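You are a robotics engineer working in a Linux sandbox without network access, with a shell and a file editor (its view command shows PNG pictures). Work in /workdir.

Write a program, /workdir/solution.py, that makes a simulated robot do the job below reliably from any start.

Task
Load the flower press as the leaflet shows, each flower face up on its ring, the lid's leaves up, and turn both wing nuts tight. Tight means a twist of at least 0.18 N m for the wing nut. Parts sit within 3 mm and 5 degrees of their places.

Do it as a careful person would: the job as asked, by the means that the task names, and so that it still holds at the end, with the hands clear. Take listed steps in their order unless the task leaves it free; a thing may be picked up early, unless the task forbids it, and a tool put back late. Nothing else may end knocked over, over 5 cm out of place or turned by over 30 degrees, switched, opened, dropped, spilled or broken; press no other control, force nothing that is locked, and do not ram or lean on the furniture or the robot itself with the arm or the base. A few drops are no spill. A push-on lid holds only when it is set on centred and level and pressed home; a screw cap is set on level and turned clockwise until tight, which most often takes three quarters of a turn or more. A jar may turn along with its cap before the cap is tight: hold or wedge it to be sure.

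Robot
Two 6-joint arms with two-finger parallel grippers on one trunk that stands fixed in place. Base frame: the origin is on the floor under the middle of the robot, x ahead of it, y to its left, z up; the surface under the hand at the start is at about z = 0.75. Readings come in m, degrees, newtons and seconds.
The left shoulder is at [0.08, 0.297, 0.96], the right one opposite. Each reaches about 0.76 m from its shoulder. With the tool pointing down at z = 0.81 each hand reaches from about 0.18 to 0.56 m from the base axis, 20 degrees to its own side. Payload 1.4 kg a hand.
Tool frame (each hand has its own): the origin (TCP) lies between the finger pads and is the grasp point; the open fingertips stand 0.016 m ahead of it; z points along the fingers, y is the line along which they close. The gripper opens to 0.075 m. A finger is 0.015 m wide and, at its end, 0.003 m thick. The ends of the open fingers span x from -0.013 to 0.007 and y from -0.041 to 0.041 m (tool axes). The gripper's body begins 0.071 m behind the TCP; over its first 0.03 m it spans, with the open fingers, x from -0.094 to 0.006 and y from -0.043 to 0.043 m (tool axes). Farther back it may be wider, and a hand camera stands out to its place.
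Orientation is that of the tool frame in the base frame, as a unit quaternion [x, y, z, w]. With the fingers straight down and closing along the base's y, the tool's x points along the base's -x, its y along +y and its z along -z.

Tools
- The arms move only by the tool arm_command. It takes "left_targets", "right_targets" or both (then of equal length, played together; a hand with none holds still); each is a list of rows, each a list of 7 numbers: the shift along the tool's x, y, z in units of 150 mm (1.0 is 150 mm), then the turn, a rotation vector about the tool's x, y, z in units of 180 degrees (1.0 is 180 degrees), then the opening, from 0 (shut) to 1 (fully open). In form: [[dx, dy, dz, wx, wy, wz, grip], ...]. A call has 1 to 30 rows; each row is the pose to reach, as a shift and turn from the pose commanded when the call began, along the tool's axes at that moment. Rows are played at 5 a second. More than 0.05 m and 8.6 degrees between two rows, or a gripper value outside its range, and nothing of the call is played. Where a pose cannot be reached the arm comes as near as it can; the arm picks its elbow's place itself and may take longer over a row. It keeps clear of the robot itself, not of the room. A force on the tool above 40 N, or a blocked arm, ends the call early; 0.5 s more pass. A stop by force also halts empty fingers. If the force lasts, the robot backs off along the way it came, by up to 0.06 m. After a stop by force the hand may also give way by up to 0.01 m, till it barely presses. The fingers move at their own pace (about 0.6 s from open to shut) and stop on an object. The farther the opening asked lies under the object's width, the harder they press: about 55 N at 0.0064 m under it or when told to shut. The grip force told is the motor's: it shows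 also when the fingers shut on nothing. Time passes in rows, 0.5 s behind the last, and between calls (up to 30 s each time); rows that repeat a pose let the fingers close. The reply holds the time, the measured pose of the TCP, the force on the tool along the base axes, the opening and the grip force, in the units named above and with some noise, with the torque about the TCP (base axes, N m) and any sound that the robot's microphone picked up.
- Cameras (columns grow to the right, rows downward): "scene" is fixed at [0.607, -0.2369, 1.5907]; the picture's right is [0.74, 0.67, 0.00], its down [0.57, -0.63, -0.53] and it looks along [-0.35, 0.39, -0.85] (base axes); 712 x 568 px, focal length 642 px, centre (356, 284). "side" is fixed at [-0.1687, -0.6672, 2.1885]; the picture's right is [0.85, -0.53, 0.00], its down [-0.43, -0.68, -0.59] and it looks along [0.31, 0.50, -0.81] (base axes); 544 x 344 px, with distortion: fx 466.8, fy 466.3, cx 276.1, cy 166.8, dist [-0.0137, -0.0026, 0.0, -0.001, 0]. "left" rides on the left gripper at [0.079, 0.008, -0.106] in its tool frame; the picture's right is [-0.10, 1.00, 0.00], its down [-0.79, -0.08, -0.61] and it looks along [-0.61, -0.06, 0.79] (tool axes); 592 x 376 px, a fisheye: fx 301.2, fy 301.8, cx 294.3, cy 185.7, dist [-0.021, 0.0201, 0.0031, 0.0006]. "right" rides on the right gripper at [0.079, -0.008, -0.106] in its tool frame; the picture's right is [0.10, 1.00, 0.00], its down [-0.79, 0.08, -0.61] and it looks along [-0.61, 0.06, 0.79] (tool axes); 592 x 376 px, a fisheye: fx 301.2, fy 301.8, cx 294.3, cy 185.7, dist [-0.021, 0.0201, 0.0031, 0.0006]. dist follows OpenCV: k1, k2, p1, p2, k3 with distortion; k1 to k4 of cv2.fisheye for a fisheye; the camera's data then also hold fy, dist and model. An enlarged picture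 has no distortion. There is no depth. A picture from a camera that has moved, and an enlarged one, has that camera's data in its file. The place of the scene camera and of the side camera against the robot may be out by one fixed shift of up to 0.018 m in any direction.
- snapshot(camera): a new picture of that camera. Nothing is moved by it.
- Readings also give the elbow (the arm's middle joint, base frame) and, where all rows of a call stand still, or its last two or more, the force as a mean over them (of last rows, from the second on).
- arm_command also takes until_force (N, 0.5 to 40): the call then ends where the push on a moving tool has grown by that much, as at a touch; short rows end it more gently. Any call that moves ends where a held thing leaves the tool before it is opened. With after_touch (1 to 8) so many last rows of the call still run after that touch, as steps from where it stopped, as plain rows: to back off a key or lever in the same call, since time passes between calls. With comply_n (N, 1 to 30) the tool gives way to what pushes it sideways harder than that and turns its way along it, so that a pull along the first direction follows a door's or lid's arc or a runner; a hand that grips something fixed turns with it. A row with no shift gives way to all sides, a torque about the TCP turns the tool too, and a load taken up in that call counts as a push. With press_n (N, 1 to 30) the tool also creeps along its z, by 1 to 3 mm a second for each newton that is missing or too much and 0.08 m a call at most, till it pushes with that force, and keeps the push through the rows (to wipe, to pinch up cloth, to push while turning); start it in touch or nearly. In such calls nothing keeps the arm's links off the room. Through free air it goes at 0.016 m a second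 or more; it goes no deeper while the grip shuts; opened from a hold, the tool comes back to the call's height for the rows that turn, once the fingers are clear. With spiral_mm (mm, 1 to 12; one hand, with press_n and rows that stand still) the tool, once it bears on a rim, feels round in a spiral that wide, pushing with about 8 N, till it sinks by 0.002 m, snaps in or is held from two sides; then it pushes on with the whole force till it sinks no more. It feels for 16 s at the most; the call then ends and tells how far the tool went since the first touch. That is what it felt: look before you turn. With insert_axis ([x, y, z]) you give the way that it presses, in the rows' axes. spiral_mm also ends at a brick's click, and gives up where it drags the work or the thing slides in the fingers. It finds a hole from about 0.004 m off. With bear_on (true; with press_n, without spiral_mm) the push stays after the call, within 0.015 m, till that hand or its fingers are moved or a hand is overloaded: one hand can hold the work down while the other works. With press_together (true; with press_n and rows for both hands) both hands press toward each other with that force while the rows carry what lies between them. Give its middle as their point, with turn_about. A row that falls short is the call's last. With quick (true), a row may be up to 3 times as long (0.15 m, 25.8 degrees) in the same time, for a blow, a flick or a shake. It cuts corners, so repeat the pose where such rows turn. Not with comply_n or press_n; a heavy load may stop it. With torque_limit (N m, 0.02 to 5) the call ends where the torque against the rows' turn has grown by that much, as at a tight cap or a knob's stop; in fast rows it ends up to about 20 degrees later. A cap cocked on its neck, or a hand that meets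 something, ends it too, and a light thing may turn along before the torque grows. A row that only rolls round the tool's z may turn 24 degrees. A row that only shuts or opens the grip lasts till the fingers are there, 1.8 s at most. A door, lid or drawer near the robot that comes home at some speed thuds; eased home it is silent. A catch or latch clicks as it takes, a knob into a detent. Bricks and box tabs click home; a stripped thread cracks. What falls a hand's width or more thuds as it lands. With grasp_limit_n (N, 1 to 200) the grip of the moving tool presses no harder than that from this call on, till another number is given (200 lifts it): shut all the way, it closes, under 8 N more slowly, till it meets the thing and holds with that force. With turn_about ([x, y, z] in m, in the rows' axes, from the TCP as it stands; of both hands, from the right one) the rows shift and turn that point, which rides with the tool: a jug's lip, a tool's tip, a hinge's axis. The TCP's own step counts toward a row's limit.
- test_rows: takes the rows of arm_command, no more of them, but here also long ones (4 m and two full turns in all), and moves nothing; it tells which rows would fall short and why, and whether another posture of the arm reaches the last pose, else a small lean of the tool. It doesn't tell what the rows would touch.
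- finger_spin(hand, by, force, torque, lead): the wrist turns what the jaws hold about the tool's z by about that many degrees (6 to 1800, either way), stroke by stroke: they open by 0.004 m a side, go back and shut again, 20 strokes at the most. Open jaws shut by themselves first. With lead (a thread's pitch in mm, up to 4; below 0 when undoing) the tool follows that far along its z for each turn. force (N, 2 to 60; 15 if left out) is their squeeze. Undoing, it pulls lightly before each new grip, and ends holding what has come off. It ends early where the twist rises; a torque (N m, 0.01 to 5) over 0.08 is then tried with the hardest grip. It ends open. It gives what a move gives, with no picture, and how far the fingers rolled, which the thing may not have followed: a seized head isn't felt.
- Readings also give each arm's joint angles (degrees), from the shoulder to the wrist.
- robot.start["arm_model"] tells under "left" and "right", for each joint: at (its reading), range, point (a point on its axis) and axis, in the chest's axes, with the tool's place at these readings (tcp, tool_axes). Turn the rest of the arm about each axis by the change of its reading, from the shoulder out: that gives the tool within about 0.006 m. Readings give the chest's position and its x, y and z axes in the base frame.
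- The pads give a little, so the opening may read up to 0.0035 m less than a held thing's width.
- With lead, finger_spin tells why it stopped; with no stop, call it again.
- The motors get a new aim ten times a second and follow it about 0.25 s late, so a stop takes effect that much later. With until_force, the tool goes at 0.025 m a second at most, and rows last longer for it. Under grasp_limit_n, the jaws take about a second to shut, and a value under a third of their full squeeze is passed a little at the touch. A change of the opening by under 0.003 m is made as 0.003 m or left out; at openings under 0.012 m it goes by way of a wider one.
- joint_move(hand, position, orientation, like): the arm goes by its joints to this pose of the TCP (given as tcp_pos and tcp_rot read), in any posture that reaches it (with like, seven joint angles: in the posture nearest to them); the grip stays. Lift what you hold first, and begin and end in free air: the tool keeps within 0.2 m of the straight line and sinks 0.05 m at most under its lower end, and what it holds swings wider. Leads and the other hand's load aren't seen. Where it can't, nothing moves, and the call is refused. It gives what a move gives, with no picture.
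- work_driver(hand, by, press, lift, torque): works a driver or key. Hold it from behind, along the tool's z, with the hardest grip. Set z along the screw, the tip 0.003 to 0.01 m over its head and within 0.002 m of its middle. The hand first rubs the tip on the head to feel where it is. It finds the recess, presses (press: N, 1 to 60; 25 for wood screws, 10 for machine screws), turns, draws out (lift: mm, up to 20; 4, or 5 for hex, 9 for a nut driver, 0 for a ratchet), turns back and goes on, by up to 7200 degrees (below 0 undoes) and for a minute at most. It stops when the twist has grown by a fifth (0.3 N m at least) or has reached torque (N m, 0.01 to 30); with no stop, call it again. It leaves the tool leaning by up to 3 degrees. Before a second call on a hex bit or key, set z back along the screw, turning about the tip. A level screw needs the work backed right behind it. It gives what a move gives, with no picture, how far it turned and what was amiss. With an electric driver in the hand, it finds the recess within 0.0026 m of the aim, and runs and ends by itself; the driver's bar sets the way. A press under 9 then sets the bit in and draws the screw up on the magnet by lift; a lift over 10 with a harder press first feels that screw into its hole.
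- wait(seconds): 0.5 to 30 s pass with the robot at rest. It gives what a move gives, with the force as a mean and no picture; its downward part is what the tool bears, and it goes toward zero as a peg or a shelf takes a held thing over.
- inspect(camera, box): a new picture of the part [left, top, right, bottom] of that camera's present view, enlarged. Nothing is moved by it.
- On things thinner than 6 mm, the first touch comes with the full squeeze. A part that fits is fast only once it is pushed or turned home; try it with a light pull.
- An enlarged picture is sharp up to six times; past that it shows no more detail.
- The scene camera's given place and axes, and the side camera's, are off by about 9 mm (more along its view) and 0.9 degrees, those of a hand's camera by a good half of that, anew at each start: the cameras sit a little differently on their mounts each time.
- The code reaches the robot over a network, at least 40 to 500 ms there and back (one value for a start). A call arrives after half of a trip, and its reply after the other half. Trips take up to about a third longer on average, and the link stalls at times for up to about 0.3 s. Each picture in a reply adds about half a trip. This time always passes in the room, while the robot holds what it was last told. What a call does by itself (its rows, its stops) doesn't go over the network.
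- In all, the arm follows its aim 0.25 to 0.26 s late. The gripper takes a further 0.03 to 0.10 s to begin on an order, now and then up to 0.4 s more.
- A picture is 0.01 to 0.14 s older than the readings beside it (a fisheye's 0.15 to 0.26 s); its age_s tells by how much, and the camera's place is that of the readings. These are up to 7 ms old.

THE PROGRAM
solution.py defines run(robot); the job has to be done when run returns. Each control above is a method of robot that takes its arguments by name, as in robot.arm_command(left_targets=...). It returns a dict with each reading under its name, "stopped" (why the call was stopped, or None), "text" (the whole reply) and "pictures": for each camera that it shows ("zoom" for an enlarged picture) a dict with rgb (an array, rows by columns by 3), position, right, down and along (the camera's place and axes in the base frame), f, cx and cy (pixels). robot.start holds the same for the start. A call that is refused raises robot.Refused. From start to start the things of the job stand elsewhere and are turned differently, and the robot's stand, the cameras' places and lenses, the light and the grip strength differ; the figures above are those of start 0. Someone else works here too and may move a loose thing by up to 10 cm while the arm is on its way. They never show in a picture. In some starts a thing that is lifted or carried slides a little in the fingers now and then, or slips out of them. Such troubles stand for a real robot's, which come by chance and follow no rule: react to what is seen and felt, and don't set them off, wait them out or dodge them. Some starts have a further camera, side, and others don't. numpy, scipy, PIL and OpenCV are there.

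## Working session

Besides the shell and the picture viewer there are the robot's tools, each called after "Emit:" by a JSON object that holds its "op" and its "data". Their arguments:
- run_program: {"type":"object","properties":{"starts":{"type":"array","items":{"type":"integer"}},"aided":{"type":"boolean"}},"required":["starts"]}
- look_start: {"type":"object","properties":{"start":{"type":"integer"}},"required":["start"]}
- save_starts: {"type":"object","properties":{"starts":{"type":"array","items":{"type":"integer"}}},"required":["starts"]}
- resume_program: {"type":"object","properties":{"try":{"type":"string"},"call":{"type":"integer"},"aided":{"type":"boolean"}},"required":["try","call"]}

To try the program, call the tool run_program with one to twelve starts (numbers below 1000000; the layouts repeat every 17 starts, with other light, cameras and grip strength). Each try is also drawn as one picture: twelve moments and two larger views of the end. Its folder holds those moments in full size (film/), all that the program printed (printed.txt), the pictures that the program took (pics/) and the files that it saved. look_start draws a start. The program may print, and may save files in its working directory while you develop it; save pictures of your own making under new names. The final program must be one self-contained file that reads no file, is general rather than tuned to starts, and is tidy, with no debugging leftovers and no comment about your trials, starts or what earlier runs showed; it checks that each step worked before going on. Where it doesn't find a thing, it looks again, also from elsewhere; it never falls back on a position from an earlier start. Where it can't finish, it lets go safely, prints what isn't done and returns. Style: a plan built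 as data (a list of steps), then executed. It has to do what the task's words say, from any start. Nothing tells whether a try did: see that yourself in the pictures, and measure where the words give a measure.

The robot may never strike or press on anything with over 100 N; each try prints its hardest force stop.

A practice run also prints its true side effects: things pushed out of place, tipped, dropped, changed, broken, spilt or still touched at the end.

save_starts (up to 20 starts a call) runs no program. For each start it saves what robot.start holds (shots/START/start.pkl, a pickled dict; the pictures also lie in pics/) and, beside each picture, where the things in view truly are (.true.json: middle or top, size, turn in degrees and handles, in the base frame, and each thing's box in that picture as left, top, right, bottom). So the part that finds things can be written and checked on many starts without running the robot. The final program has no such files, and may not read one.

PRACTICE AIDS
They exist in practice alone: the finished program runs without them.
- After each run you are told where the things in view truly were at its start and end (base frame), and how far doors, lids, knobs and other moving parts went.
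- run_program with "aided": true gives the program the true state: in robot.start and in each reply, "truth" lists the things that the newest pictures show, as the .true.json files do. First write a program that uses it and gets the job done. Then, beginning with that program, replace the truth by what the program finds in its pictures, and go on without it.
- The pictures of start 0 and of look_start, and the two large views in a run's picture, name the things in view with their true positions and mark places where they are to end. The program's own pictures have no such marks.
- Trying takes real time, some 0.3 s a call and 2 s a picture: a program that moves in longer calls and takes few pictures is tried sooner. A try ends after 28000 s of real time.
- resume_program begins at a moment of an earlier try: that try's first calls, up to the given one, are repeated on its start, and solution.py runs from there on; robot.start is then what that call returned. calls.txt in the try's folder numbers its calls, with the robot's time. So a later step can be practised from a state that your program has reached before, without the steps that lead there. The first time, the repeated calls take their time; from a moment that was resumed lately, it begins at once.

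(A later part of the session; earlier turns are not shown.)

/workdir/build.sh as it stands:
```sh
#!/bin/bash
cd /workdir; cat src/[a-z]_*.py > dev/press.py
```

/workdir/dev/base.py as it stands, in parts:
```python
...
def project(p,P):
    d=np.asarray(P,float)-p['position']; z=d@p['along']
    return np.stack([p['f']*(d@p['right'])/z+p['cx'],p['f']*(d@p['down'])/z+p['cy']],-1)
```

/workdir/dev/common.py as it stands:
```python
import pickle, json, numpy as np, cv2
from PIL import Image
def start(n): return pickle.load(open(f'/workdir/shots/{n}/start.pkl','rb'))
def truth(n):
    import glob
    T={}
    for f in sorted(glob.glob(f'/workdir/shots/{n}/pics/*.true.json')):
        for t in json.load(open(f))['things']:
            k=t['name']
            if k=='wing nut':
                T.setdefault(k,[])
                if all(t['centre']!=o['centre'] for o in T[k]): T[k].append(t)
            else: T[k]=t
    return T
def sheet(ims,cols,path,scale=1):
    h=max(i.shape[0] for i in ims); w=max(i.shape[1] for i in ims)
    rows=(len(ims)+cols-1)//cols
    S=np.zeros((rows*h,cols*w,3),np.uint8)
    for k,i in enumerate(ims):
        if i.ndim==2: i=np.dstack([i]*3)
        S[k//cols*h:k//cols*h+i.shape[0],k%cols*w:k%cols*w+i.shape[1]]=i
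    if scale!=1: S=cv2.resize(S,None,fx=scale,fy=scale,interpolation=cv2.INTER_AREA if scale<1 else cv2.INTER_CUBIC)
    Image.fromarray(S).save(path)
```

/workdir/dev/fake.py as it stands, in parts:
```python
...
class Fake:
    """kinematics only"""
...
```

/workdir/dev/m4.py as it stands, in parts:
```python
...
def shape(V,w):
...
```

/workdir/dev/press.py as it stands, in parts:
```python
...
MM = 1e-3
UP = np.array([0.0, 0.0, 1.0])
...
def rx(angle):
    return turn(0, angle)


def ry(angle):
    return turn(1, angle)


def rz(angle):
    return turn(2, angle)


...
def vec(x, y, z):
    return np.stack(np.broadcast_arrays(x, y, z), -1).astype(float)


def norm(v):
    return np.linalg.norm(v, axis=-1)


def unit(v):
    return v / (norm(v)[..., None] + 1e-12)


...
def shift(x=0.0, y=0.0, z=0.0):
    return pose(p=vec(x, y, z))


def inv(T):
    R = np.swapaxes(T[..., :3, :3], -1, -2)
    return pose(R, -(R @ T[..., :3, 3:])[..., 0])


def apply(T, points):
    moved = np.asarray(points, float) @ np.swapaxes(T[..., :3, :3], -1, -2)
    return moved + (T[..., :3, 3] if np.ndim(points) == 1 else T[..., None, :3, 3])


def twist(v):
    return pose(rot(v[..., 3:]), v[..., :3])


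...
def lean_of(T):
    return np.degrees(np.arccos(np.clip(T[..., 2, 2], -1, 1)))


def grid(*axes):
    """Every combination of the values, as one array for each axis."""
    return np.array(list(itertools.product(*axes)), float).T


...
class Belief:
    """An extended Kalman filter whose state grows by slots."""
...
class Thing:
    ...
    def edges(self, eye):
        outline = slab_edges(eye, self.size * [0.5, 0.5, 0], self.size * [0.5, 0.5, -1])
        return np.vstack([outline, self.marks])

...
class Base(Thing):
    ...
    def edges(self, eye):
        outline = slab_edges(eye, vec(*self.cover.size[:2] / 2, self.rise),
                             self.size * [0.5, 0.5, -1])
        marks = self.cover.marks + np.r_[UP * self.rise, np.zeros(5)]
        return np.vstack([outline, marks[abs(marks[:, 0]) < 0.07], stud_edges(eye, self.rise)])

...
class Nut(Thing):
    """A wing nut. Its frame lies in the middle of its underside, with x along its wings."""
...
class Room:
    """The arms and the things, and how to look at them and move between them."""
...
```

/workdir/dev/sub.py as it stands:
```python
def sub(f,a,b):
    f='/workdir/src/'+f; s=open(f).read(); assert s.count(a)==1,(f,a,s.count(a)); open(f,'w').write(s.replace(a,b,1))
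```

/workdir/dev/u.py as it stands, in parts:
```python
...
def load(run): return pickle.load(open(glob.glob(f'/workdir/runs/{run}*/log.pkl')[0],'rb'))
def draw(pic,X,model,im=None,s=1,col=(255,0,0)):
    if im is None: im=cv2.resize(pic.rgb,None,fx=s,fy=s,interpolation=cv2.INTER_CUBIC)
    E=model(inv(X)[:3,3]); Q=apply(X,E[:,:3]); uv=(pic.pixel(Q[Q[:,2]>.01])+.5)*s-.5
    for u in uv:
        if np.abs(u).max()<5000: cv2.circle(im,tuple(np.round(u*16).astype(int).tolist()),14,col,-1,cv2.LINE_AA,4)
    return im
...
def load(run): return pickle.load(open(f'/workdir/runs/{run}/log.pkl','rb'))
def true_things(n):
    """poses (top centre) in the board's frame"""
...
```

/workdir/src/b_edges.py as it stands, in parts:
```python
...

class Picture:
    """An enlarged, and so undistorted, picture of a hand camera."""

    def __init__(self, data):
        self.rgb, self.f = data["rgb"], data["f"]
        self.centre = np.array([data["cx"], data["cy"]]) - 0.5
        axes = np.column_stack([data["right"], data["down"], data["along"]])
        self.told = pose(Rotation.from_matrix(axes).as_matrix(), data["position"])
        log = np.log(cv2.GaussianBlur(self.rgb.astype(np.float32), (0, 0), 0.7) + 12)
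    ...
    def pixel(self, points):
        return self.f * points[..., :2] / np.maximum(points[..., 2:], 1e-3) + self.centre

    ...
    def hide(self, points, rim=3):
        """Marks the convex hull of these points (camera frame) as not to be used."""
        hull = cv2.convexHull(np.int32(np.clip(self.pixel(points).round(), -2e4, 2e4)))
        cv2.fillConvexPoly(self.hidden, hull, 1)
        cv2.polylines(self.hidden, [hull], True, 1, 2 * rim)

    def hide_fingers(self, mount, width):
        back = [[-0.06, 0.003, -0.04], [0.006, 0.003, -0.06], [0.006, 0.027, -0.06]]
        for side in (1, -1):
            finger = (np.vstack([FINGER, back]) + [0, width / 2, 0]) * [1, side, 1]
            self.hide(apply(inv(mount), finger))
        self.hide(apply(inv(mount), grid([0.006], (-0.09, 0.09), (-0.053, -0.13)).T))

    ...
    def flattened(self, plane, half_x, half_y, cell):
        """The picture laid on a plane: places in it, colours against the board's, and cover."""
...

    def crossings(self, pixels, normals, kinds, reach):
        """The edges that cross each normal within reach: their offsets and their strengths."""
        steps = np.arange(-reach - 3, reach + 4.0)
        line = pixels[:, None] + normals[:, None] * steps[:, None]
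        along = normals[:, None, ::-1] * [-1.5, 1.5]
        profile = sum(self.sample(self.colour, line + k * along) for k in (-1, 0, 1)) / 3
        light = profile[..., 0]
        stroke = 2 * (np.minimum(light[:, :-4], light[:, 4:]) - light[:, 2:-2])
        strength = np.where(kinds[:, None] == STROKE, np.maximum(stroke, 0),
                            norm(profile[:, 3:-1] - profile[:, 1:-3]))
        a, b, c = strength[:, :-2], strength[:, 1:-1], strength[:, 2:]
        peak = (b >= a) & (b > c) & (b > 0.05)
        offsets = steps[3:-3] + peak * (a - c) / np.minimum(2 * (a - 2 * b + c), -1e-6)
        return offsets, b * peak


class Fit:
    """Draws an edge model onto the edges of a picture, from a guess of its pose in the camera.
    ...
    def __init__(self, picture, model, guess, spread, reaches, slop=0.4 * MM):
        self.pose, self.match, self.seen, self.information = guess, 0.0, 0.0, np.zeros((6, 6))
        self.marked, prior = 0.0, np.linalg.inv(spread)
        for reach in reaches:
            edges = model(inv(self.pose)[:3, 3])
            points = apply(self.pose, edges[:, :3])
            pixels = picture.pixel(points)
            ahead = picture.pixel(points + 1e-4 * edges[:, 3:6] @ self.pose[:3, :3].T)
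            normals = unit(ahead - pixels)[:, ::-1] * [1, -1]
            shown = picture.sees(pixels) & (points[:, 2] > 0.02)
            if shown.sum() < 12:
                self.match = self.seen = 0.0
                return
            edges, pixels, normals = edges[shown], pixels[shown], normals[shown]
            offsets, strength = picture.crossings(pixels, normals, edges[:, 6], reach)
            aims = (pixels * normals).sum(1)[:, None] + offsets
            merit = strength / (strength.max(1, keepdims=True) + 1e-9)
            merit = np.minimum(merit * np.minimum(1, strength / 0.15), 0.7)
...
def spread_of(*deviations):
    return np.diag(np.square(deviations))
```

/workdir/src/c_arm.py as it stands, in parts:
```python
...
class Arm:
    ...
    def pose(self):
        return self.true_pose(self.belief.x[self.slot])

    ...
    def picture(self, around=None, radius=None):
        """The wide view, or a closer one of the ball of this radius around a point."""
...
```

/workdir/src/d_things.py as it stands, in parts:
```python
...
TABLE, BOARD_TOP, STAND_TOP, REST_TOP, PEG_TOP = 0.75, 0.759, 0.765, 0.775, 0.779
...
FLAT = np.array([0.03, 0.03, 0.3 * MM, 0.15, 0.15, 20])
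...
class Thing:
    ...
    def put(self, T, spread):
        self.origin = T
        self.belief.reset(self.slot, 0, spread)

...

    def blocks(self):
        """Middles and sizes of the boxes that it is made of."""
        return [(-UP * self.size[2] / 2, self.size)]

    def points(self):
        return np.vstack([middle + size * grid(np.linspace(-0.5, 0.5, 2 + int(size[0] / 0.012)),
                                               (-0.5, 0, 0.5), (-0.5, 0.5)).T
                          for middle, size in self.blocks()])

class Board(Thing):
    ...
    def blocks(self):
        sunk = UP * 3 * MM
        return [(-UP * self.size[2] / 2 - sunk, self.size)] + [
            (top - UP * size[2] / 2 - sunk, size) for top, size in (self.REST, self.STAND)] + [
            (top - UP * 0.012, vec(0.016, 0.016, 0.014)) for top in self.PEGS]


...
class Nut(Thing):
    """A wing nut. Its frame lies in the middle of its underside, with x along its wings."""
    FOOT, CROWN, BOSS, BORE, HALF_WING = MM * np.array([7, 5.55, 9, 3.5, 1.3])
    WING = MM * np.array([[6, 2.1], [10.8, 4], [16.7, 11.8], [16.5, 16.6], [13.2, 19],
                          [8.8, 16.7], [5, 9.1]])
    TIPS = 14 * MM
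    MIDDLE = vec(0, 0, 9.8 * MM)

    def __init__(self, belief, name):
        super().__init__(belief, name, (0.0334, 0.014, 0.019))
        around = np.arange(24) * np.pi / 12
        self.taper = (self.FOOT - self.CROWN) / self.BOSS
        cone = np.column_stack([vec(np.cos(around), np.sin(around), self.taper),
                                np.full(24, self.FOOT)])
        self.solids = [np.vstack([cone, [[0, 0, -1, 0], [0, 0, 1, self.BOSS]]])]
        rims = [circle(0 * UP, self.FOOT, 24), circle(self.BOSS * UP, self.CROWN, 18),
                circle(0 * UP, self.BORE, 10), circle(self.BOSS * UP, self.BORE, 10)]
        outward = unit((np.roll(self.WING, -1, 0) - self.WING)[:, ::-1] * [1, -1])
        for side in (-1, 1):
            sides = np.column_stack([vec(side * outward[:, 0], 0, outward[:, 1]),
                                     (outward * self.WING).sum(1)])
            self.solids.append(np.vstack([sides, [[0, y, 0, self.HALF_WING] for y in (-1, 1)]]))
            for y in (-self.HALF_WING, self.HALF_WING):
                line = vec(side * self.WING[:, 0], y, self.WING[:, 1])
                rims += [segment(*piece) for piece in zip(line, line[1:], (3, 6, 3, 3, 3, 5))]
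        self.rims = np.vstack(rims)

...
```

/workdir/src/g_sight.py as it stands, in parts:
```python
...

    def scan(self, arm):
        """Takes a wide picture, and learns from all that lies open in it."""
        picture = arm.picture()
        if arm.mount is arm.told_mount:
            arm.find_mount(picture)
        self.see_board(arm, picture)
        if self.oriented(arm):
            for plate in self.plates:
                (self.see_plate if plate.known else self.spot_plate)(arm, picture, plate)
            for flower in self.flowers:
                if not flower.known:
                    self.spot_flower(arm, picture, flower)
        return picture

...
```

View /workdir/v/a.png

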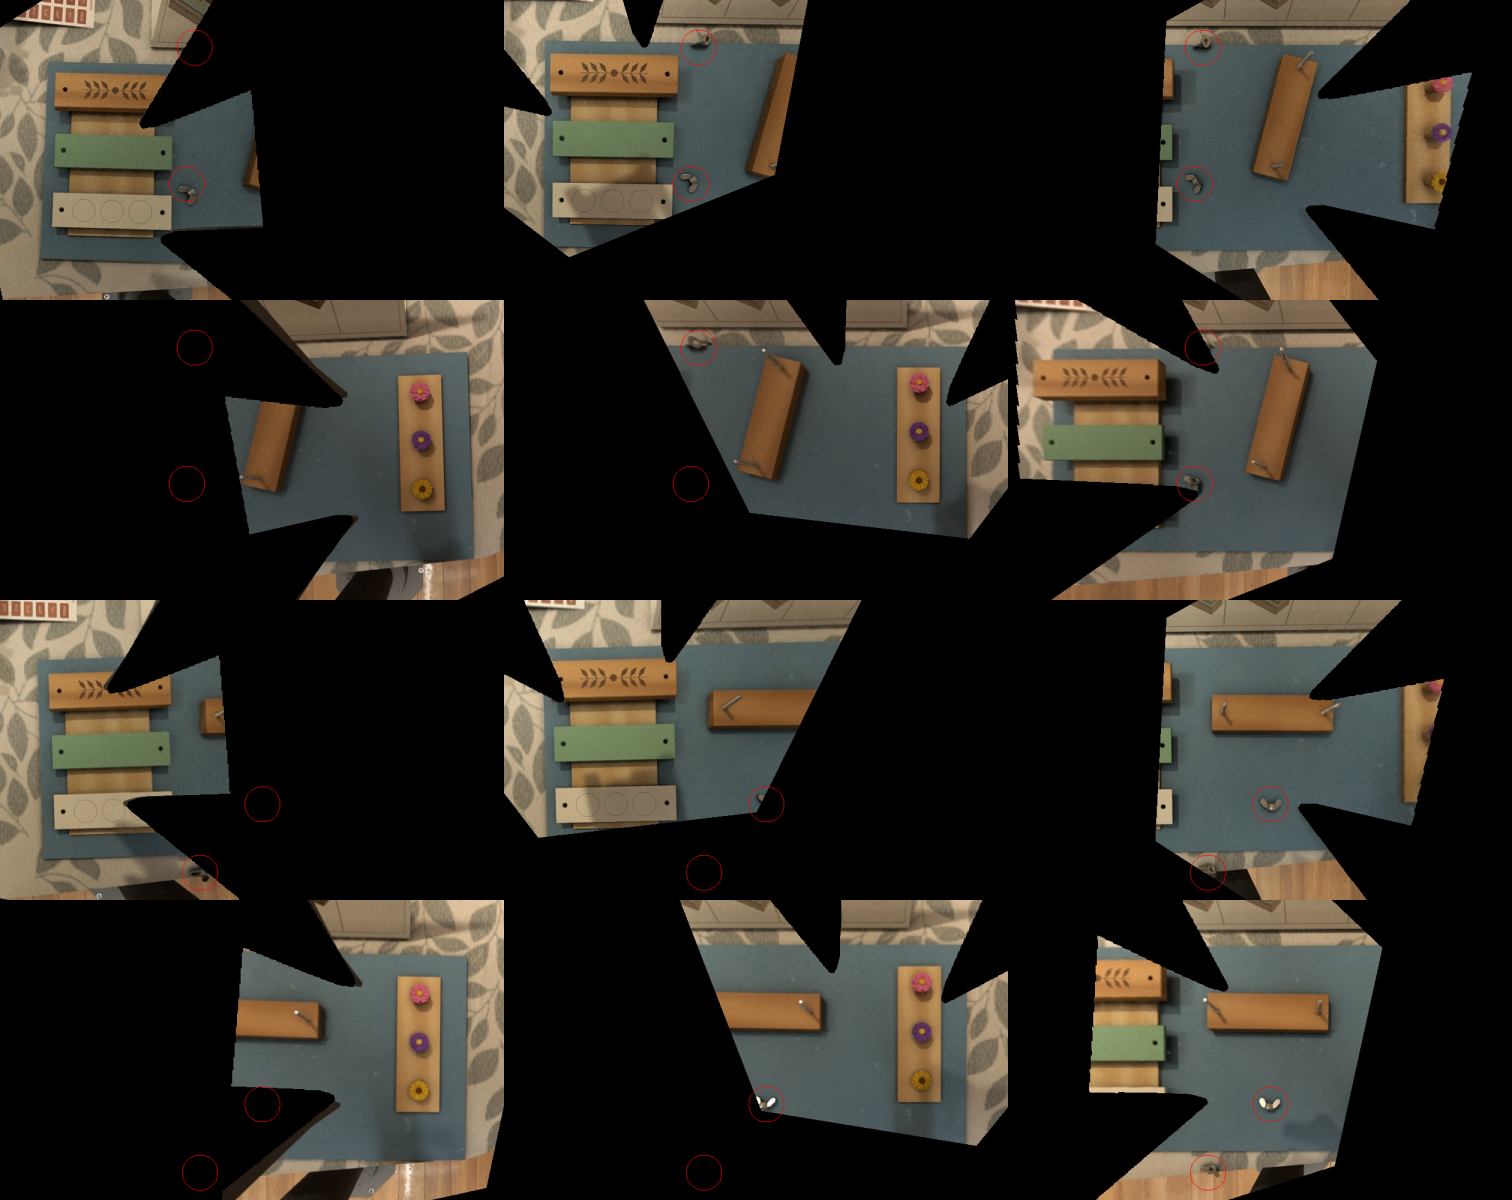

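```bash
cd /workdir/dev && cat > ed.py <<'E'
from sub import sub
sub('b_edges.py','''    def crossings(self''','''    def project(self, T, edges):
        """The edge points of a model at T: their places in the camera, pixels and normals."""
        points = apply(T, edges[:, :3])
        pixels = self.pixel(points)
        ahead = self.pixel(points + 1e-4 * edges[:, 3:6] @ T[:3, :3].T)
        return points, pixels, unit(ahead - pixels)[:, ::-1] * [1, -1]

    def edge_maps(self, zoom):
        """For each of twelve directions, how clear an edge runs across it, in a shrunken picture."""
        xx, xy, yy = slopes(cv2.resize(self.colour, None, fx=zoom, fy=zoom,
                                       interpolation=cv2.INTER_AREA))
        angles = np.arange(12)[:, None, None] * np.pi / 6
        across = np.sqrt(abs(xx + yy + (xx - yy) * np.cos(angles) + 2 * xy * np.sin(angles)) / 2)
        clear = np.maximum(across - 1.5 * np.roll(across, 6, 0) - 0.008, 0)
        clear = np.float32(clear / (clear + 0.025))
        hidden = cv2.resize(self.hidden, None, fx=zoom, fy=zoom, interpolation=cv2.INTER_AREA)
        return np.where(hidden > 0, np.float32(0.2), clear)

    def search(self, model, guesses, cell, reach):
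        """Slides the model at each guess over the picture: the best scores, and the poses there."""
        depth = guesses[:, 2, 3].mean()
        zoom, reach = depth / (cell * self.f), int(reach / cell)
        rim = 2 * reach + 1
        maps = np.pad(self.edge_maps(zoom), [(0, 0), (rim, rim), (rim, rim)], constant_values=0.1)
        windows = np.lib.stride_tricks.sliding_window_view(maps, (rim, rim), (1, 2))
        scores, poses = np.zeros(len(guesses)), guesses.copy()
        for i, T in enumerate(guesses):
            _, pixels, normals = self.project(T, model(inv(T)[:3, 3]))
            bins = np.round(np.arctan2(normals[:, 1], normals[:, 0]) * 12 / np.pi).astype(int) % 12
            corners = np.int32((pixels + 0.5) * zoom) + rim - reach
            corners = np.clip(corners, 0, np.array(windows.shape[2:0:-1]) - 1)
            score = windows[bins, corners[:, 1], corners[:, 0]].mean(0)
            scores[i] = score.max()
            step = np.array(np.unravel_index(score.argmax(), score.shape))[::-1] - reach
            poses[i, :2, 3] += step * cell * T[2, 3] / depth
        return scores, poses

    def crossings(self''')
sub('b_edges.py','''            points = apply(self.pose, edges[:, :3])
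            pixels = picture.pixel(points)
            ahead = picture.pixel(points + 1e-4 * edges[:, 3:6] @ self.pose[:3, :3].T)
            normals = unit(ahead - pixels)[:, ::-1] * [1, -1]
''','''            points, pixels, normals = picture.project(self.pose, edges)
''')
sub('b_edges.py','''class Picture:''','''def slopes(colours):
    """The products of a picture's slopes along its two axes, summed over the colours."""
    x, y = (cv2.Sobel(colours, -1, *order, scale=1 / 8) for order in ((1, 0), (0, 1)))
    return (x * x).sum(-1), (x * y).sum(-1), (y * y).sum(-1)


class Picture:''')
E
python ed.py; ../build.sh
cat > t9.py <<'E'
from u import *
import sys,time
nut=Nut(Belief(),'n')
def lay(R,xy,floor):
    P=np.vstack([nut.rims[:,:3]]); T=pose(R,np.r_[xy,0]-R@Nut.MIDDLE); T[:,2,3]+=floor-apply(T,P)[...,2].min(-1); return T
ims=[]
for n in eval(sys.argv[1]):
    L=load('010_start%d'%n); TT=true_things(n)
    for k in (6,7,8,9):
        it=L['items'][k]; p=Picture(it['pic']); p.hide_fingers(it['mount'],it['width']); B=it['things']['board']; N=B@TT['nut%d'%((k-6)//2)]; mid=apply(N,Nut.MIDDLE)
        t0=time.time(); C=inv(it['camera'])
        y1=np.arange(0,360,6.); R1=rz(y1)@rx(112); R0=rz(np.arange(0,180,8.))
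        y,t,r=grid(range(0,360,10),(90,120,140,160),(-30,-15,0,15,30)); R2=rz(y)@ry(r)@rx(t)
        R=np.concatenate([R1,R0,R2]); kind=np.r_[[0]*len(R1),[1]*len(R0),[2]*len(R2)]
        G=C@lay(R,mid[:2]+[.004,-.003],.759 if mid[2]>.763 else .753)
        s,P=p.search(nut.edges,G,.6*MM,.014); out=[]
        for kk in (0,1,2):
            idx=np.where(kind==kk)[0]
            for i in idx[np.argsort(-s[idx])[:(2,1,6)[kk]]]:
                f=Fit(p,nut.edges,P[i],spread_of(.003,.003,.003,*[(4,4,10)[kk]]*3),(16,12,8,6,4,3),0)
                s2,_=p.search(nut.edges,f.pose[None],.3*MM,.0004); out.append((s2[0],s[i],kk,f.match,f.pose))
        out.sort(key=lambda o:-o[0]); Wd=it['camera']@out[0][4]
        print(n,k,'%.1fs'%(time.time()-t0),[(o[2],round(o[0],2),round(o[1],2)) for o in out[:2]],'canon',[round(max(o[0] for o in out if o[2]==kk),2) for kk in (0,1)],'match %.2f'%out[0][3],'err',(apply(Wd,Nut.MIDDLE)-mid)*1000,'tilt %.0f/%.0f'%(lean_of(Wd),lean_of(N)),'axis %.0f'%np.degrees(np.arccos(Wd[:3,2]@N[:3,2])))
        im=draw(p,out[0][4],nut.edges); c=np.int32(np.clip(p.pixel(apply(out[0][4],Nut.MIDDLE)),200,392)); ims.append(im[c[1]-200:c[1]+200,c[0]-200:c[0]+200])
sheet(ims,8,'/workdir/v/a.png',.5)
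E
python t9.py "(19,24,25,27,28,29,30,32)" 2>&1 | sed 's/np.float64//g'
```

```text
19 6 3.3s [(0, (0.61), (0.52)), (2, (0.58), (0.46))] canon [(0.61), (0.21)] match 0.69 err [-1.69 -1.67  3.72] tilt 109/112 axis 139
19 7 1.1s [(0, (0.64), (0.59)), (2, (0.64), (0.59))] canon [(0.64), (0.3)] match 0.72 err [-1.38  0.3   2.78] tilt 111/112 axis 137
19 8 1.5s [(0, (0.69), (0.64)), (0, (0.68), (0.6))] canon [(0.69), (0.2)] match 0.64 err [-1.45 -0.98  0.7 ] tilt 109/112 axis 3
19 9 1.6s [(2, (0.72), (0.58)), (0, (0.72), (0.63))] canon [(0.72), (0.22)] match 0.81 err [-0.63 -0.4   3.93] tilt 112/112 axis 0
24 6 1.7s [(2, (0.62), (0.43)), (2, (0.61), (0.45))] canon [(0.26), (0.26)] match 0.85 err [-1.03 -0.62  6.2 ] tilt 136/136 axis 15
24 7 1.2s [(2, (0.59), (0.64)), (2, (0.46), (0.54))] canon [(0.28), (0.21)] match 0.68 err [-0.95 -1.44  2.89] tilt 138/136 axis 14
24 8 2.2s [(2, (0.71), (0.56)), (2, (0.71), (0.61))] canon [(0.7), (0.25)] match 0.83 err [-1.53  0.92  3.75] tilt 113/112 axis 1
24 9 1.4s [(2, (0.7), (0.55)), (2, (0.7), (0.52))] canon [(0.7), (0.25)] match 0.81 err [-1.48 -1.35  2.62] tilt 113/112 axis 1
25 6 2.2s [(2, (0.67), (0.54)), (2, (0.66), (0.57))] canon [(0.66), (0.23)] match 0.70 err [-1.44 -3.27  4.4 ] tilt 113/112 axis 1
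25 7 1.8s [(2, (0.65), (0.53)), (0, (0.63), (0.57))] canon [(0.63), (0.22)] match 0.66 err [ 0.   -0.85  3.22] tilt 110/112 axis 2
25 8 2.6s [(2, (0.6), (0.53)), (2, (0.49), (0.48))] canon [(0.33), (0.35)] match 0.75 err [-3.92 -0.3   3.38] tilt 134/133 axis 1
25 9 1.3s [(2, (0.63), (0.57)), (2, (0.49), (0.44))] canon [(0.36), (0.32)] match 0.71 err [-2.71  0.52  2.85] tilt 134/133 axis 1
27 6 2.4s [(2, (0.67), (0.64)), (2, (0.65), (0.48))] canon [(0.56), (0.38)] match 0.81 err [ 1.44 -0.32  5.15] tilt 120/120 axis 4
27 7 1.4s [(2, (0.68), (0.59)), (0, (0.64), (0.53))] canon [(0.64), (0.31)] match 0.76 err [1.94 0.37 4.93] tilt 120/120 axis 4
27 8 1.5s [(2, (0.72), (0.56)), (2, (0.72), (0.49))] canon [(0.65), (0.21)] match 0.74 err [-1.47  0.39  4.69] tilt 112/112 axis 0
27 9 1.6s [(2, (0.73), (0.51)), (2, (0.73), (0.55))] canon [(0.72), (0.21)] match 0.76 err [-0.53  0.32  3.24] tilt 112/112 axis 1
28 6 2.4s [(2, (0.55), (0.5)), (2, (0.54), (0.42))] canon [(0.32), (0.26)] match 0.38 err [ 16.64 -14.92   5.  ] tilt 160/148 axis 18
28 7 1.3s [(2, (0.49), (0.48)), (2, (0.45), (0.47))] canon [(0.27), (0.16)] match 0.32 err [ 7.17 -4.14  8.44] tilt 136/148 axis 12
28 8 3.3s [(2, (0.79), (0.64)), (2, (0.79), (0.58))] canon [(0.79), (0.18)] match 0.68 err [2.23 1.05 4.08] tilt 114/112 axis 2
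28 9 1.5s [(0, (0.77), (0.49)), (0, (0.77), (0.59))] canon [(0.77), (0.18)] match 0.75 err [0.   1.47 4.6 ] tilt 113/112 axis 1
29 6 0.9s [(0, (0.1), (0.1)), (1, (0.1), (0.1))] canon [(0.1), (0.1)] match 0.00 err [ 17.74 -17.86  -8.28] tilt 112/123 axis 63
Traceback (most recent call last):
  File "/workdir/dev/t9.py", line 16, in <module>
    s,P=p.search(nut.edges,G,.6*MM,.014); out=[]
        ~~~~~~~~^^^^^^^^^^^^^^^^^^^^^^^^
  File "/workdir/dev/press.py", line 403, in search
    maps = np.pad(self.edge_maps(zoom), [(0, 0), (rim, rim), (rim, rim)], constant_values=0.1)
                  ~~~~~~~~~~~~~~^^^^^^
  File "/workdir/dev/press.py", line 389, in edge_maps
    xx, xy, yy = slopes(cv2.resize(self.colour, None, fx=zoom, fy=zoom,
                        ~~~~~~~~~~^^^^^^^^^^^^^^^^^^^^^^^^^^^^^^^^^^^^^
cv2.error: OpenCV(4.12.0) /io/opencv/modules/imgproc/src/resize.cpp:4211: error: (-215:Assertion failed) inv_scale_x > 0 in function 'resize'
```

```bash
cd /workdir/dev && python t9.py "(19,24,28,30,32)" 2>&1 | sed 's/np.float64//g' | tail -8
```

```text
30 6 1.3s [(2, (0.65), (0.5)), (2, (0.62), (0.51))] canon [(0.6), (0.2)] match 0.75 err [-2.28 -0.49  2.76] tilt 123/123 axis 113
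30 7 1.1s [(2, (0.64), (0.52)), (2, (0.62), (0.51))] canon [(0.43), (0.34)] match 0.79 err [-1.2   0.13  2.81] tilt 124/123 axis 113
30 8 1.4s [(2, (0.67), (0.5)), (2, (0.67), (0.6))] canon [(0.61), (0.22)] match 0.71 err [-0.86 -1.03  4.53] tilt 112/112 axis 1
30 9 1.2s [(2, (0.7), (0.55)), (2, (0.69), (0.54))] canon [(0.68), (0.17)] match 0.76 err [-0.73 -0.64  4.43] tilt 113/112 axis 1
32 6 2.7s [(2, (0.64), (0.37)), (2, (0.64), (0.39))] canon [(0.32), (0.26)] match 0.82 err [ 6.76  1.68 11.26] tilt 141/141 axis 0
32 7 1.2s [(2, (0.61), (0.45)), (2, (0.59), (0.47))] canon [(0.24), (0.27)] match 0.77 err [ 8.28 -1.58  6.41] tilt 142/141 axis 2
32 8 2.4s [(0, (0.69), (0.61)), (0, (0.69), (0.69))] canon [(0.69), (0.23)] match 0.78 err [-0.95 -0.96  3.3 ] tilt 113/112 axis 1
32 9 1.2s [(2, (0.68), (0.59)), (2, (0.68), (0.59))] canon [(0.67), (0.23)] match 0.75 err [-0.29 -0.99  2.8 ] tilt 112/112 axis 0
```

View /workdir/v/a.png

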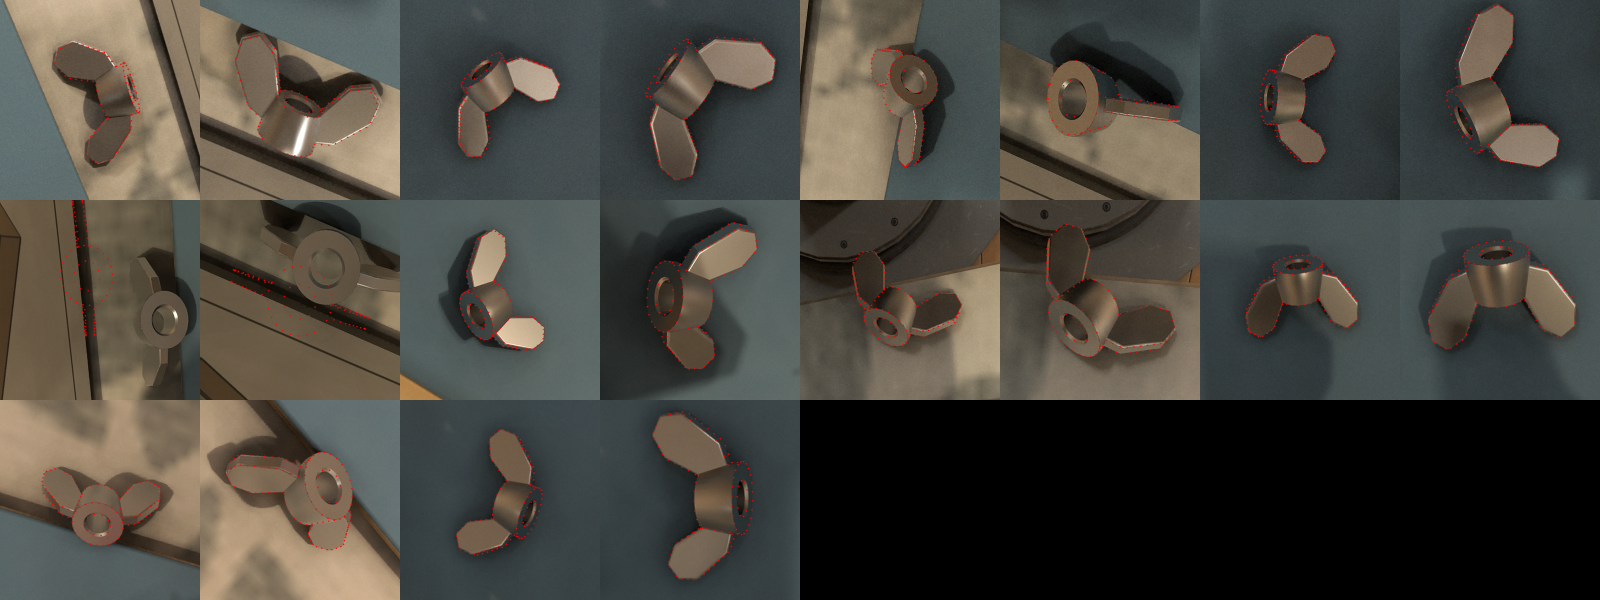

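```bash
cd /workdir/dev && cat > ed.py <<'E'
from sub import sub
sub('b_edges.py','''            score = windows[bins, corners[:, 1], corners[:, 0]].mean(0)
''','''            weights = 1 / (((normals @ normals.T) ** 8).mean(1) + 0.03)
            score = np.average(windows[bins, corners[:, 1], corners[:, 0]], 0, weights)
''')
E
python ed.py; ../build.sh
cat > t10.py <<'E'
from u import *
import pickle,os
nut=Nut(Belief(),'n')
def lay(R,xy,floor):
    P=np.vstack([nut.rims[:,:3]]); T=pose(R,np.r_[xy,0]-R@Nut.MIDDLE); T[:,2,3]+=floor-apply(T,P)[...,2].min(-1); return T
D=[]
for n,ks in ((19,(8,9)),(24,(8,9)),(25,(6,7)),(27,(8,9)),(28,(8,9)),(30,(8,9)),(32,(8,9))):
    L=load('010_start%d'%n); TT=true_things(n)
    for k in ks:
        it=L['items'][k]; p=Picture(it['pic']); p.hide_fingers(it['mount'],it['width']); B=it['things']['board']; N=B@TT['nut%d'%((k-6)//2)]; mid=apply(N,Nut.MIDDLE); C=inv(it['camera'])
        G=C@lay(rz(np.arange(0,360,6.))@rx(112),mid[:2],.759); s,P=p.search(nut.edges,G,.6*MM,.014)
        f=Fit(p,nut.edges,P[s.argmax()],spread_of(.003,.003,.003,4,4,4),(16,12,8,6,4,3),0); D.append([p,it['camera'],f.pose])
def mk(v):
    class N(Nut): pass
    N.FOOT,N.CROWN,N.BOSS,N.BORE,N.HALF_WING=v[:5]*MM; N.WING=v[5:].reshape(-1,2)*MM
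    return N(Belief(),'n')
v0=np.r_[Nut.FOOT,Nut.CROWN,Nut.BOSS,Nut.BORE,Nut.HALF_WING,Nut.WING.ravel()]/MM; v=v0.copy()
for itn in range(5):
    n0=mk(v); obs=[]
    for p,C,X in D:
        E=n0.edges(inv(X)[:3,3]); idx=np.array([np.argmin(norm(n0.rims[:,:3]-e[:3])) for e in E]); ok=norm(n0.rims[idx,:3]-E[:,:3])<1e-9; E=E[ok]; idx=idx[ok]
        _,px,nr=p.project(X,E); off,st=p.crossings(px,nr,E[:,6],6); w=np.minimum(st,.3)/(1+(off/3)**2); b=w.argmax(1); r=np.arange(len(E)); g=w[r,b]>.03
        obs.append((idx[g],nr[g],((px*nr).sum(1)+off[r,b])[g]))
    def res(x):
        m=mk(x[:len(v)]); out=[(x[:len(v)]-v0)/1.]
        for k,((p,C,X),(idx,nr,aim)) in enumerate(zip(D,obs)):
            Y=X@twist(x[len(v)+6*k:][:6]*np.repeat([MM,1],3)); e=(p.pixel(apply(Y,m.rims[idx,:3]))*nr).sum(1)-aim
            out+=[np.sign(e)*np.sqrt(np.log1p((e/1.5)**2)),[(apply(C@Y,m.rims[:,:3])[:,2].min()-.759)/.0005,(lean_of(C@Y)-112)/2]]
        return np.concatenate(out)
    r=least_squares(res,np.r_[v,np.zeros(6*len(D))],max_nfev=8); v=r.x[:len(v)]
    for k,d in enumerate(D): d[2]=d[2]@twist(r.x[len(v)+6*k:][:6]*np.repeat([MM,1],3))
    print(r.cost,v)
m=mk(v); print([round((apply(C@X,m.rims[:,:3])[:,2].min()-.759)*1000,1) for p,C,X in D],[round(lean_of(C@X)) for p,C,X in D])
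ims=[]
for p,C,X in D[1::2]:
    im=draw(p,X,m.edges); c=np.int32(np.clip(p.pixel(apply(X,Nut.MIDDLE)),200,392)); ims.append(im[c[1]-200:c[1]+200,c[0]-200:c[0]+200])
sheet(ims,4,'/workdir/v/a.png',1)
E
python t10.py 2>&1 | sed 's/np.float64//g'
```

```text
304.0391965823878 [ 7.21  5.8   9.15  3.73  1.18  5.95  2.29 10.93  4.09 17.04 12.27 16.84 17.1  13.54 19.46  9.09 17.09  5.06  9.16]
251.84309610577836 [ 7.23  5.79  9.19  3.9   1.1   5.93  2.34 10.93  4.11 17.07 12.38 16.85 17.18 13.57 19.54  9.11 17.18  5.01  9.08]
225.49854545233737 [ 7.23  5.79  9.21  3.95  0.99  5.9   2.36 10.94  4.15 17.09 12.43 16.86 17.25 13.59 19.62  9.12 17.25  4.98  9.07]
212.47436106043898 [ 7.24  5.76  9.23  3.96  0.43  5.84  2.5  11.03  4.42 17.16 12.62 16.91 17.51 13.63 19.88  9.14 17.5   4.9   9.09]
151.24653291978652 [ 7.24  5.75  9.23  3.95  0.03  5.77  2.69 11.16  4.63 17.19 12.69 16.96 17.68 13.66 20.06  9.15 17.66  4.86  9.13]
[(0.0), (0.4), (-0.2), (-0.5), (-0.1), (0.8), (0.2), (-0.2), (0.1), (0.4), (0.1), (0.5), (-0.7), (-0.6)] [112, 113, 112, 113, 112, 112, 112, 112, 112, 111, 112, 112, 112, 112]
```

```bash
cd /workdir/dev && sed -i 's|out=\[(x\[:len(v)\]-v0)/1.\]|out=[(x[:len(v)]-v0)/1.,[(x[4]-1.25)/.002]]|; s/for itn in range(5)/for itn in range(3)/' t10.py && python t10.py 2>&1 | sed 's/np.float64//g'
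```

```text
305.1156824381533 [ 7.21  5.8   9.15  3.73  1.25  5.95  2.28 10.95  4.1  17.03 12.25 16.83 17.07 13.53 19.42  9.08 17.05  5.07  9.16]
249.49815458278024 [ 7.23  5.8   9.18  3.9   1.25  5.95  2.33 10.96  4.12 17.06 12.32 16.83 17.1  13.55 19.46  9.11 17.1   5.02  9.06]
222.0130179329807 [ 7.23  5.8   9.2   3.95  1.25  5.91  2.35 10.97  4.11 17.07 12.31 16.84 17.13 13.57 19.48  9.11 17.12  5.03  9.07]
[(-0.1), (0.4), (-0.0), (-0.2), (-0.1), (-0.1), (0.1), (-0.3), (0.2), (1.1), (-0.1), (0.3), (-0.6), (-0.5)] [112, 112, 112, 113, 112, 112, 112, 112, 113, 113, 112, 112, 112, 112]
```

View /workdir/v/a.png

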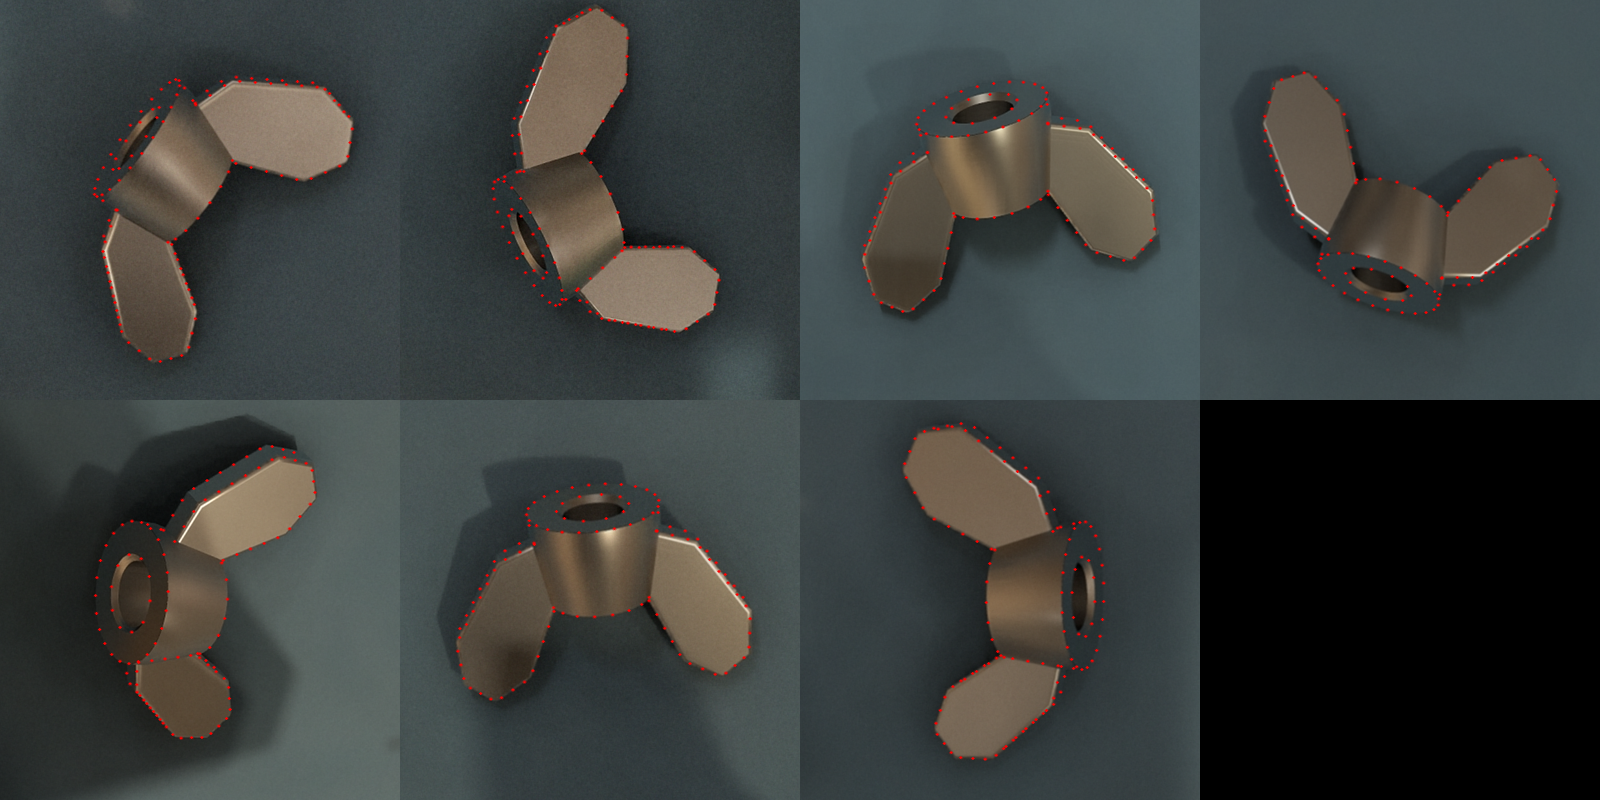

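```bash
cd /workdir/dev && cat > ed.py <<'E'
from sub import sub
sub('d_things.py','''MM * np.array([7, 5.55, 9, 3.5, 1.3])
    WING = MM * np.array([[6, 2.1], [10.8, 4], [16.7, 11.8], [16.5, 16.6], [13.2, 19],
                          [8.8, 16.7], [5, 9.1]])
    TIPS = 14 * MM
''','''MM * np.array([7.2, 5.8, 9.2, 3.95, 1.25])
    WING = MM * np.array([[5.9, 2.35], [10.97, 4.1], [17.07, 12.3], [16.84, 17.13], [13.57, 19.48],
                          [9.1, 17.12], [5.03, 9.07]])
    TIPS, LYING = 14.3 * MM, 112.0
''')
sub('d_things.py','(0.0334, 0.014, 0.019)','(0.0341, 0.0144, 0.0195)')
sub('d_things.py','''    def blocks(self):
        return [(self.MIDDLE, vec(0.0334, 0.004, 0.017)), (UP * 0.0045, vec(0.012, 0.012, 0.009))]
''','''    def blocks(self):
        return [(self.MIDDLE, vec(0.034, 0.004, 0.018)), (UP * 0.0046, vec(0.012, 0.012, 0.009))]

    def resting(self, R, point, floor):
        """Poses in these attitudes, with the middle over the point, that touch the floor."""
        T = pose(R, point - R @ self.MIDDLE)
        return shift(z=floor - apply(T, self.rims[:, :3])[..., 2].min(-1)) @ T
''')
sub('g_sight.py','''    def scan(self, arm):''','''    def nut_leads(self, arm, picture):
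        """Places in a wide picture where sharp edges run all ways and nothing known lies."""
        to_camera, level = inv(arm.camera), self.level(BOARD_TOP + 0.002)
        for thing in self.things:
            for middle, size in thing.blocks()[thing is self.board:] if thing.known else []:
                corners = middle + (size + 0.006) * grid(*[(-0.5, 0.5)] * 3).T
                picture.hide(apply(to_camera @ thing.pose, corners), rim=2)
        places, colours, covered = picture.flattened(to_camera @ level, 0.225, 0.42, MM)
        covered = ndimage.binary_erosion(covered & (places[..., 0] < 0.205), iterations=3)
        xx, xy, yy = slopes(colours)
        weight = covered * np.clip(np.sqrt(xx + yy) / 0.05 - 0.4, 0, 1) / (xx + yy + 1e-9)
        xx, xy, yy = (cv2.GaussianBlur(np.float32(weight * part), (0, 0), 9) for part in (xx, xy, yy))
        score = xx + yy - np.hypot(xx - yy, 2 * xy)
        peaks = (score > 0.04) & (score == ndimage.maximum_filter(score, 41))
        return list(zip(score[peaks], apply(level, places[peaks])))

    def scan(self, arm):''')
E
python ed.py; ../build.sh
cat > t11.py <<'E'
from u import *
import sys,fake
for n in (19,24,25,27,28,29,30,32):
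    L=load('010_start%d'%n); TT=true_things(n); W=Room(fake.Fake(n%17)); B=L['items'][6]['things']['board']
    for t in W.things:
        if t.name in L['items'][6]['things']: t.put(L['items'][6]['things'][t.name],FLAT)
    N=[apply(TT[k],Nut.MIDDLE) for k in ('nut0','nut1')]; out=[]
    for i in (1,2,4,5):
        it=L['items'][i]; p=Picture(it['pic']); p.hide_fingers(it['mount'],it['width'])
        class A: camera=it['camera']
        for s,q in W.nut_leads(A,p):
            q=apply(inv(B),q); d=[norm((q-m)[:2]) for m in N]; out.append((s,i,q,d))
    out.sort(key=lambda o:-o[0])
    print(n,' '.join('%.2f:%s'%(s,'N%d(%d)'%(np.argmin(d),min(d)*1000) if min(d)<.025 else '(%d,%d)'%tuple(q[:2]*1000)) for s,i,q,d in out[:16]))
E
python t11.py
```

```text
19 0.71:N1(9) 0.69:N0(2) 0.65:N1(2) 0.61:N0(5) 0.61:N1(4) 0.58:(-206,-27) 0.58:N1(7) 0.56:N0(9) 0.38:(173,-348) 0.34:(-176,4) 0.33:(7,-409) 0.29:(-178,57) 0.28:(-101,-395) 0.28:(-9,99) 0.26:(126,-357) 0.26:(188,-296)
24 0.68:N0(9) 0.64:(-209,58) 0.64:(-207,26) 0.64:N1(2) 0.62:N1(1) 0.55:N1(4) 0.54:N0(14) 0.42:N0(12) 0.33:(183,8) 0.32:(-178,10) 0.31:(186,-32) 0.31:(186,-33) 0.30:(182,24) 0.29:(-197,59) 0.29:(70,-360) 0.29:(-87,382)
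25 0.55:N1(4) 0.55:(91,140) 0.50:N1(7) 0.49:(-12,-153) 0.47:(35,-189) 0.45:(40,-152) 0.43:(-224,33) 0.41:(84,331) 0.40:N0(3) 0.39:(144,336) 0.37:(-196,-22) 0.36:(101,130) 0.35:(164,-350) 0.33:(152,133) 0.32:(81,359) 0.32:(35,-164)
27 0.57:N0(7) 0.47:N1(3) 0.38:(-210,-15) 0.37:(163,-348) 0.36:(-201,41) 0.35:(-203,-77) 0.32:(-198,28) 0.29:(177,99) 0.29:(-185,-89) 0.29:(-183,87) 0.28:(11,-414) 0.28:(171,43) 0.27:(-61,-398) 0.26:(173,106) 0.26:(-184,88) 0.26:(178,35)
28 0.58:N1(6) 0.52:N1(8) 0.51:N0(3) 0.47:N0(7) 0.45:N0(1) 0.43:N0(10) 0.42:(-210,-54) 0.36:(-198,32) 0.35:(-200,5) 0.33:(179,105) 0.32:(9,-416) 0.31:(-177,42) 0.30:(-177,-120) 0.28:(-198,87) 0.27:(-54,-402) 0.27:(175,286)
29 0.72:N0(11) 0.63:N1(4) 0.62:N0(7) 0.60:N1(6) 0.52:N1(11) 0.50:N1(3) 0.39:(-73,-359) 0.33:(-202,61) 0.33:(-183,31) 0.33:(190,21) 0.32:(-123,-355) 0.31:(35,-355) 0.29:(170,-344) 0.29:(4,-359) 0.26:(171,243) 0.26:(175,137)
30 0.61:(-209,36) 0.60:N1(1) 0.58:N1(2) 0.58:N0(11) 0.56:N0(13) 0.49:(-204,-39) 0.47:N1(5) 0.31:(179,92) 0.30:(182,34) 0.28:(180,-23) 0.27:(183,-280) 0.27:(178,276) 0.25:(183,-33) 0.24:N1(21) 0.24:(17,-397) 0.23:(-41,-359)
32 0.65:N1(9) 0.64:N1(1) 0.59:N1(7) 0.40:(-180,52) 0.39:N0(1) 0.36:(66,-361) 0.35:(-176,2) 0.29:(-177,-6) 0.26:(188,158) 0.25:(186,259) 0.25:(-59,-379) 0.25:(171,-348) 0.24:(-76,366) 0.24:(186,54) 0.24:(-14,392) 0.24:(183,-326)
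```

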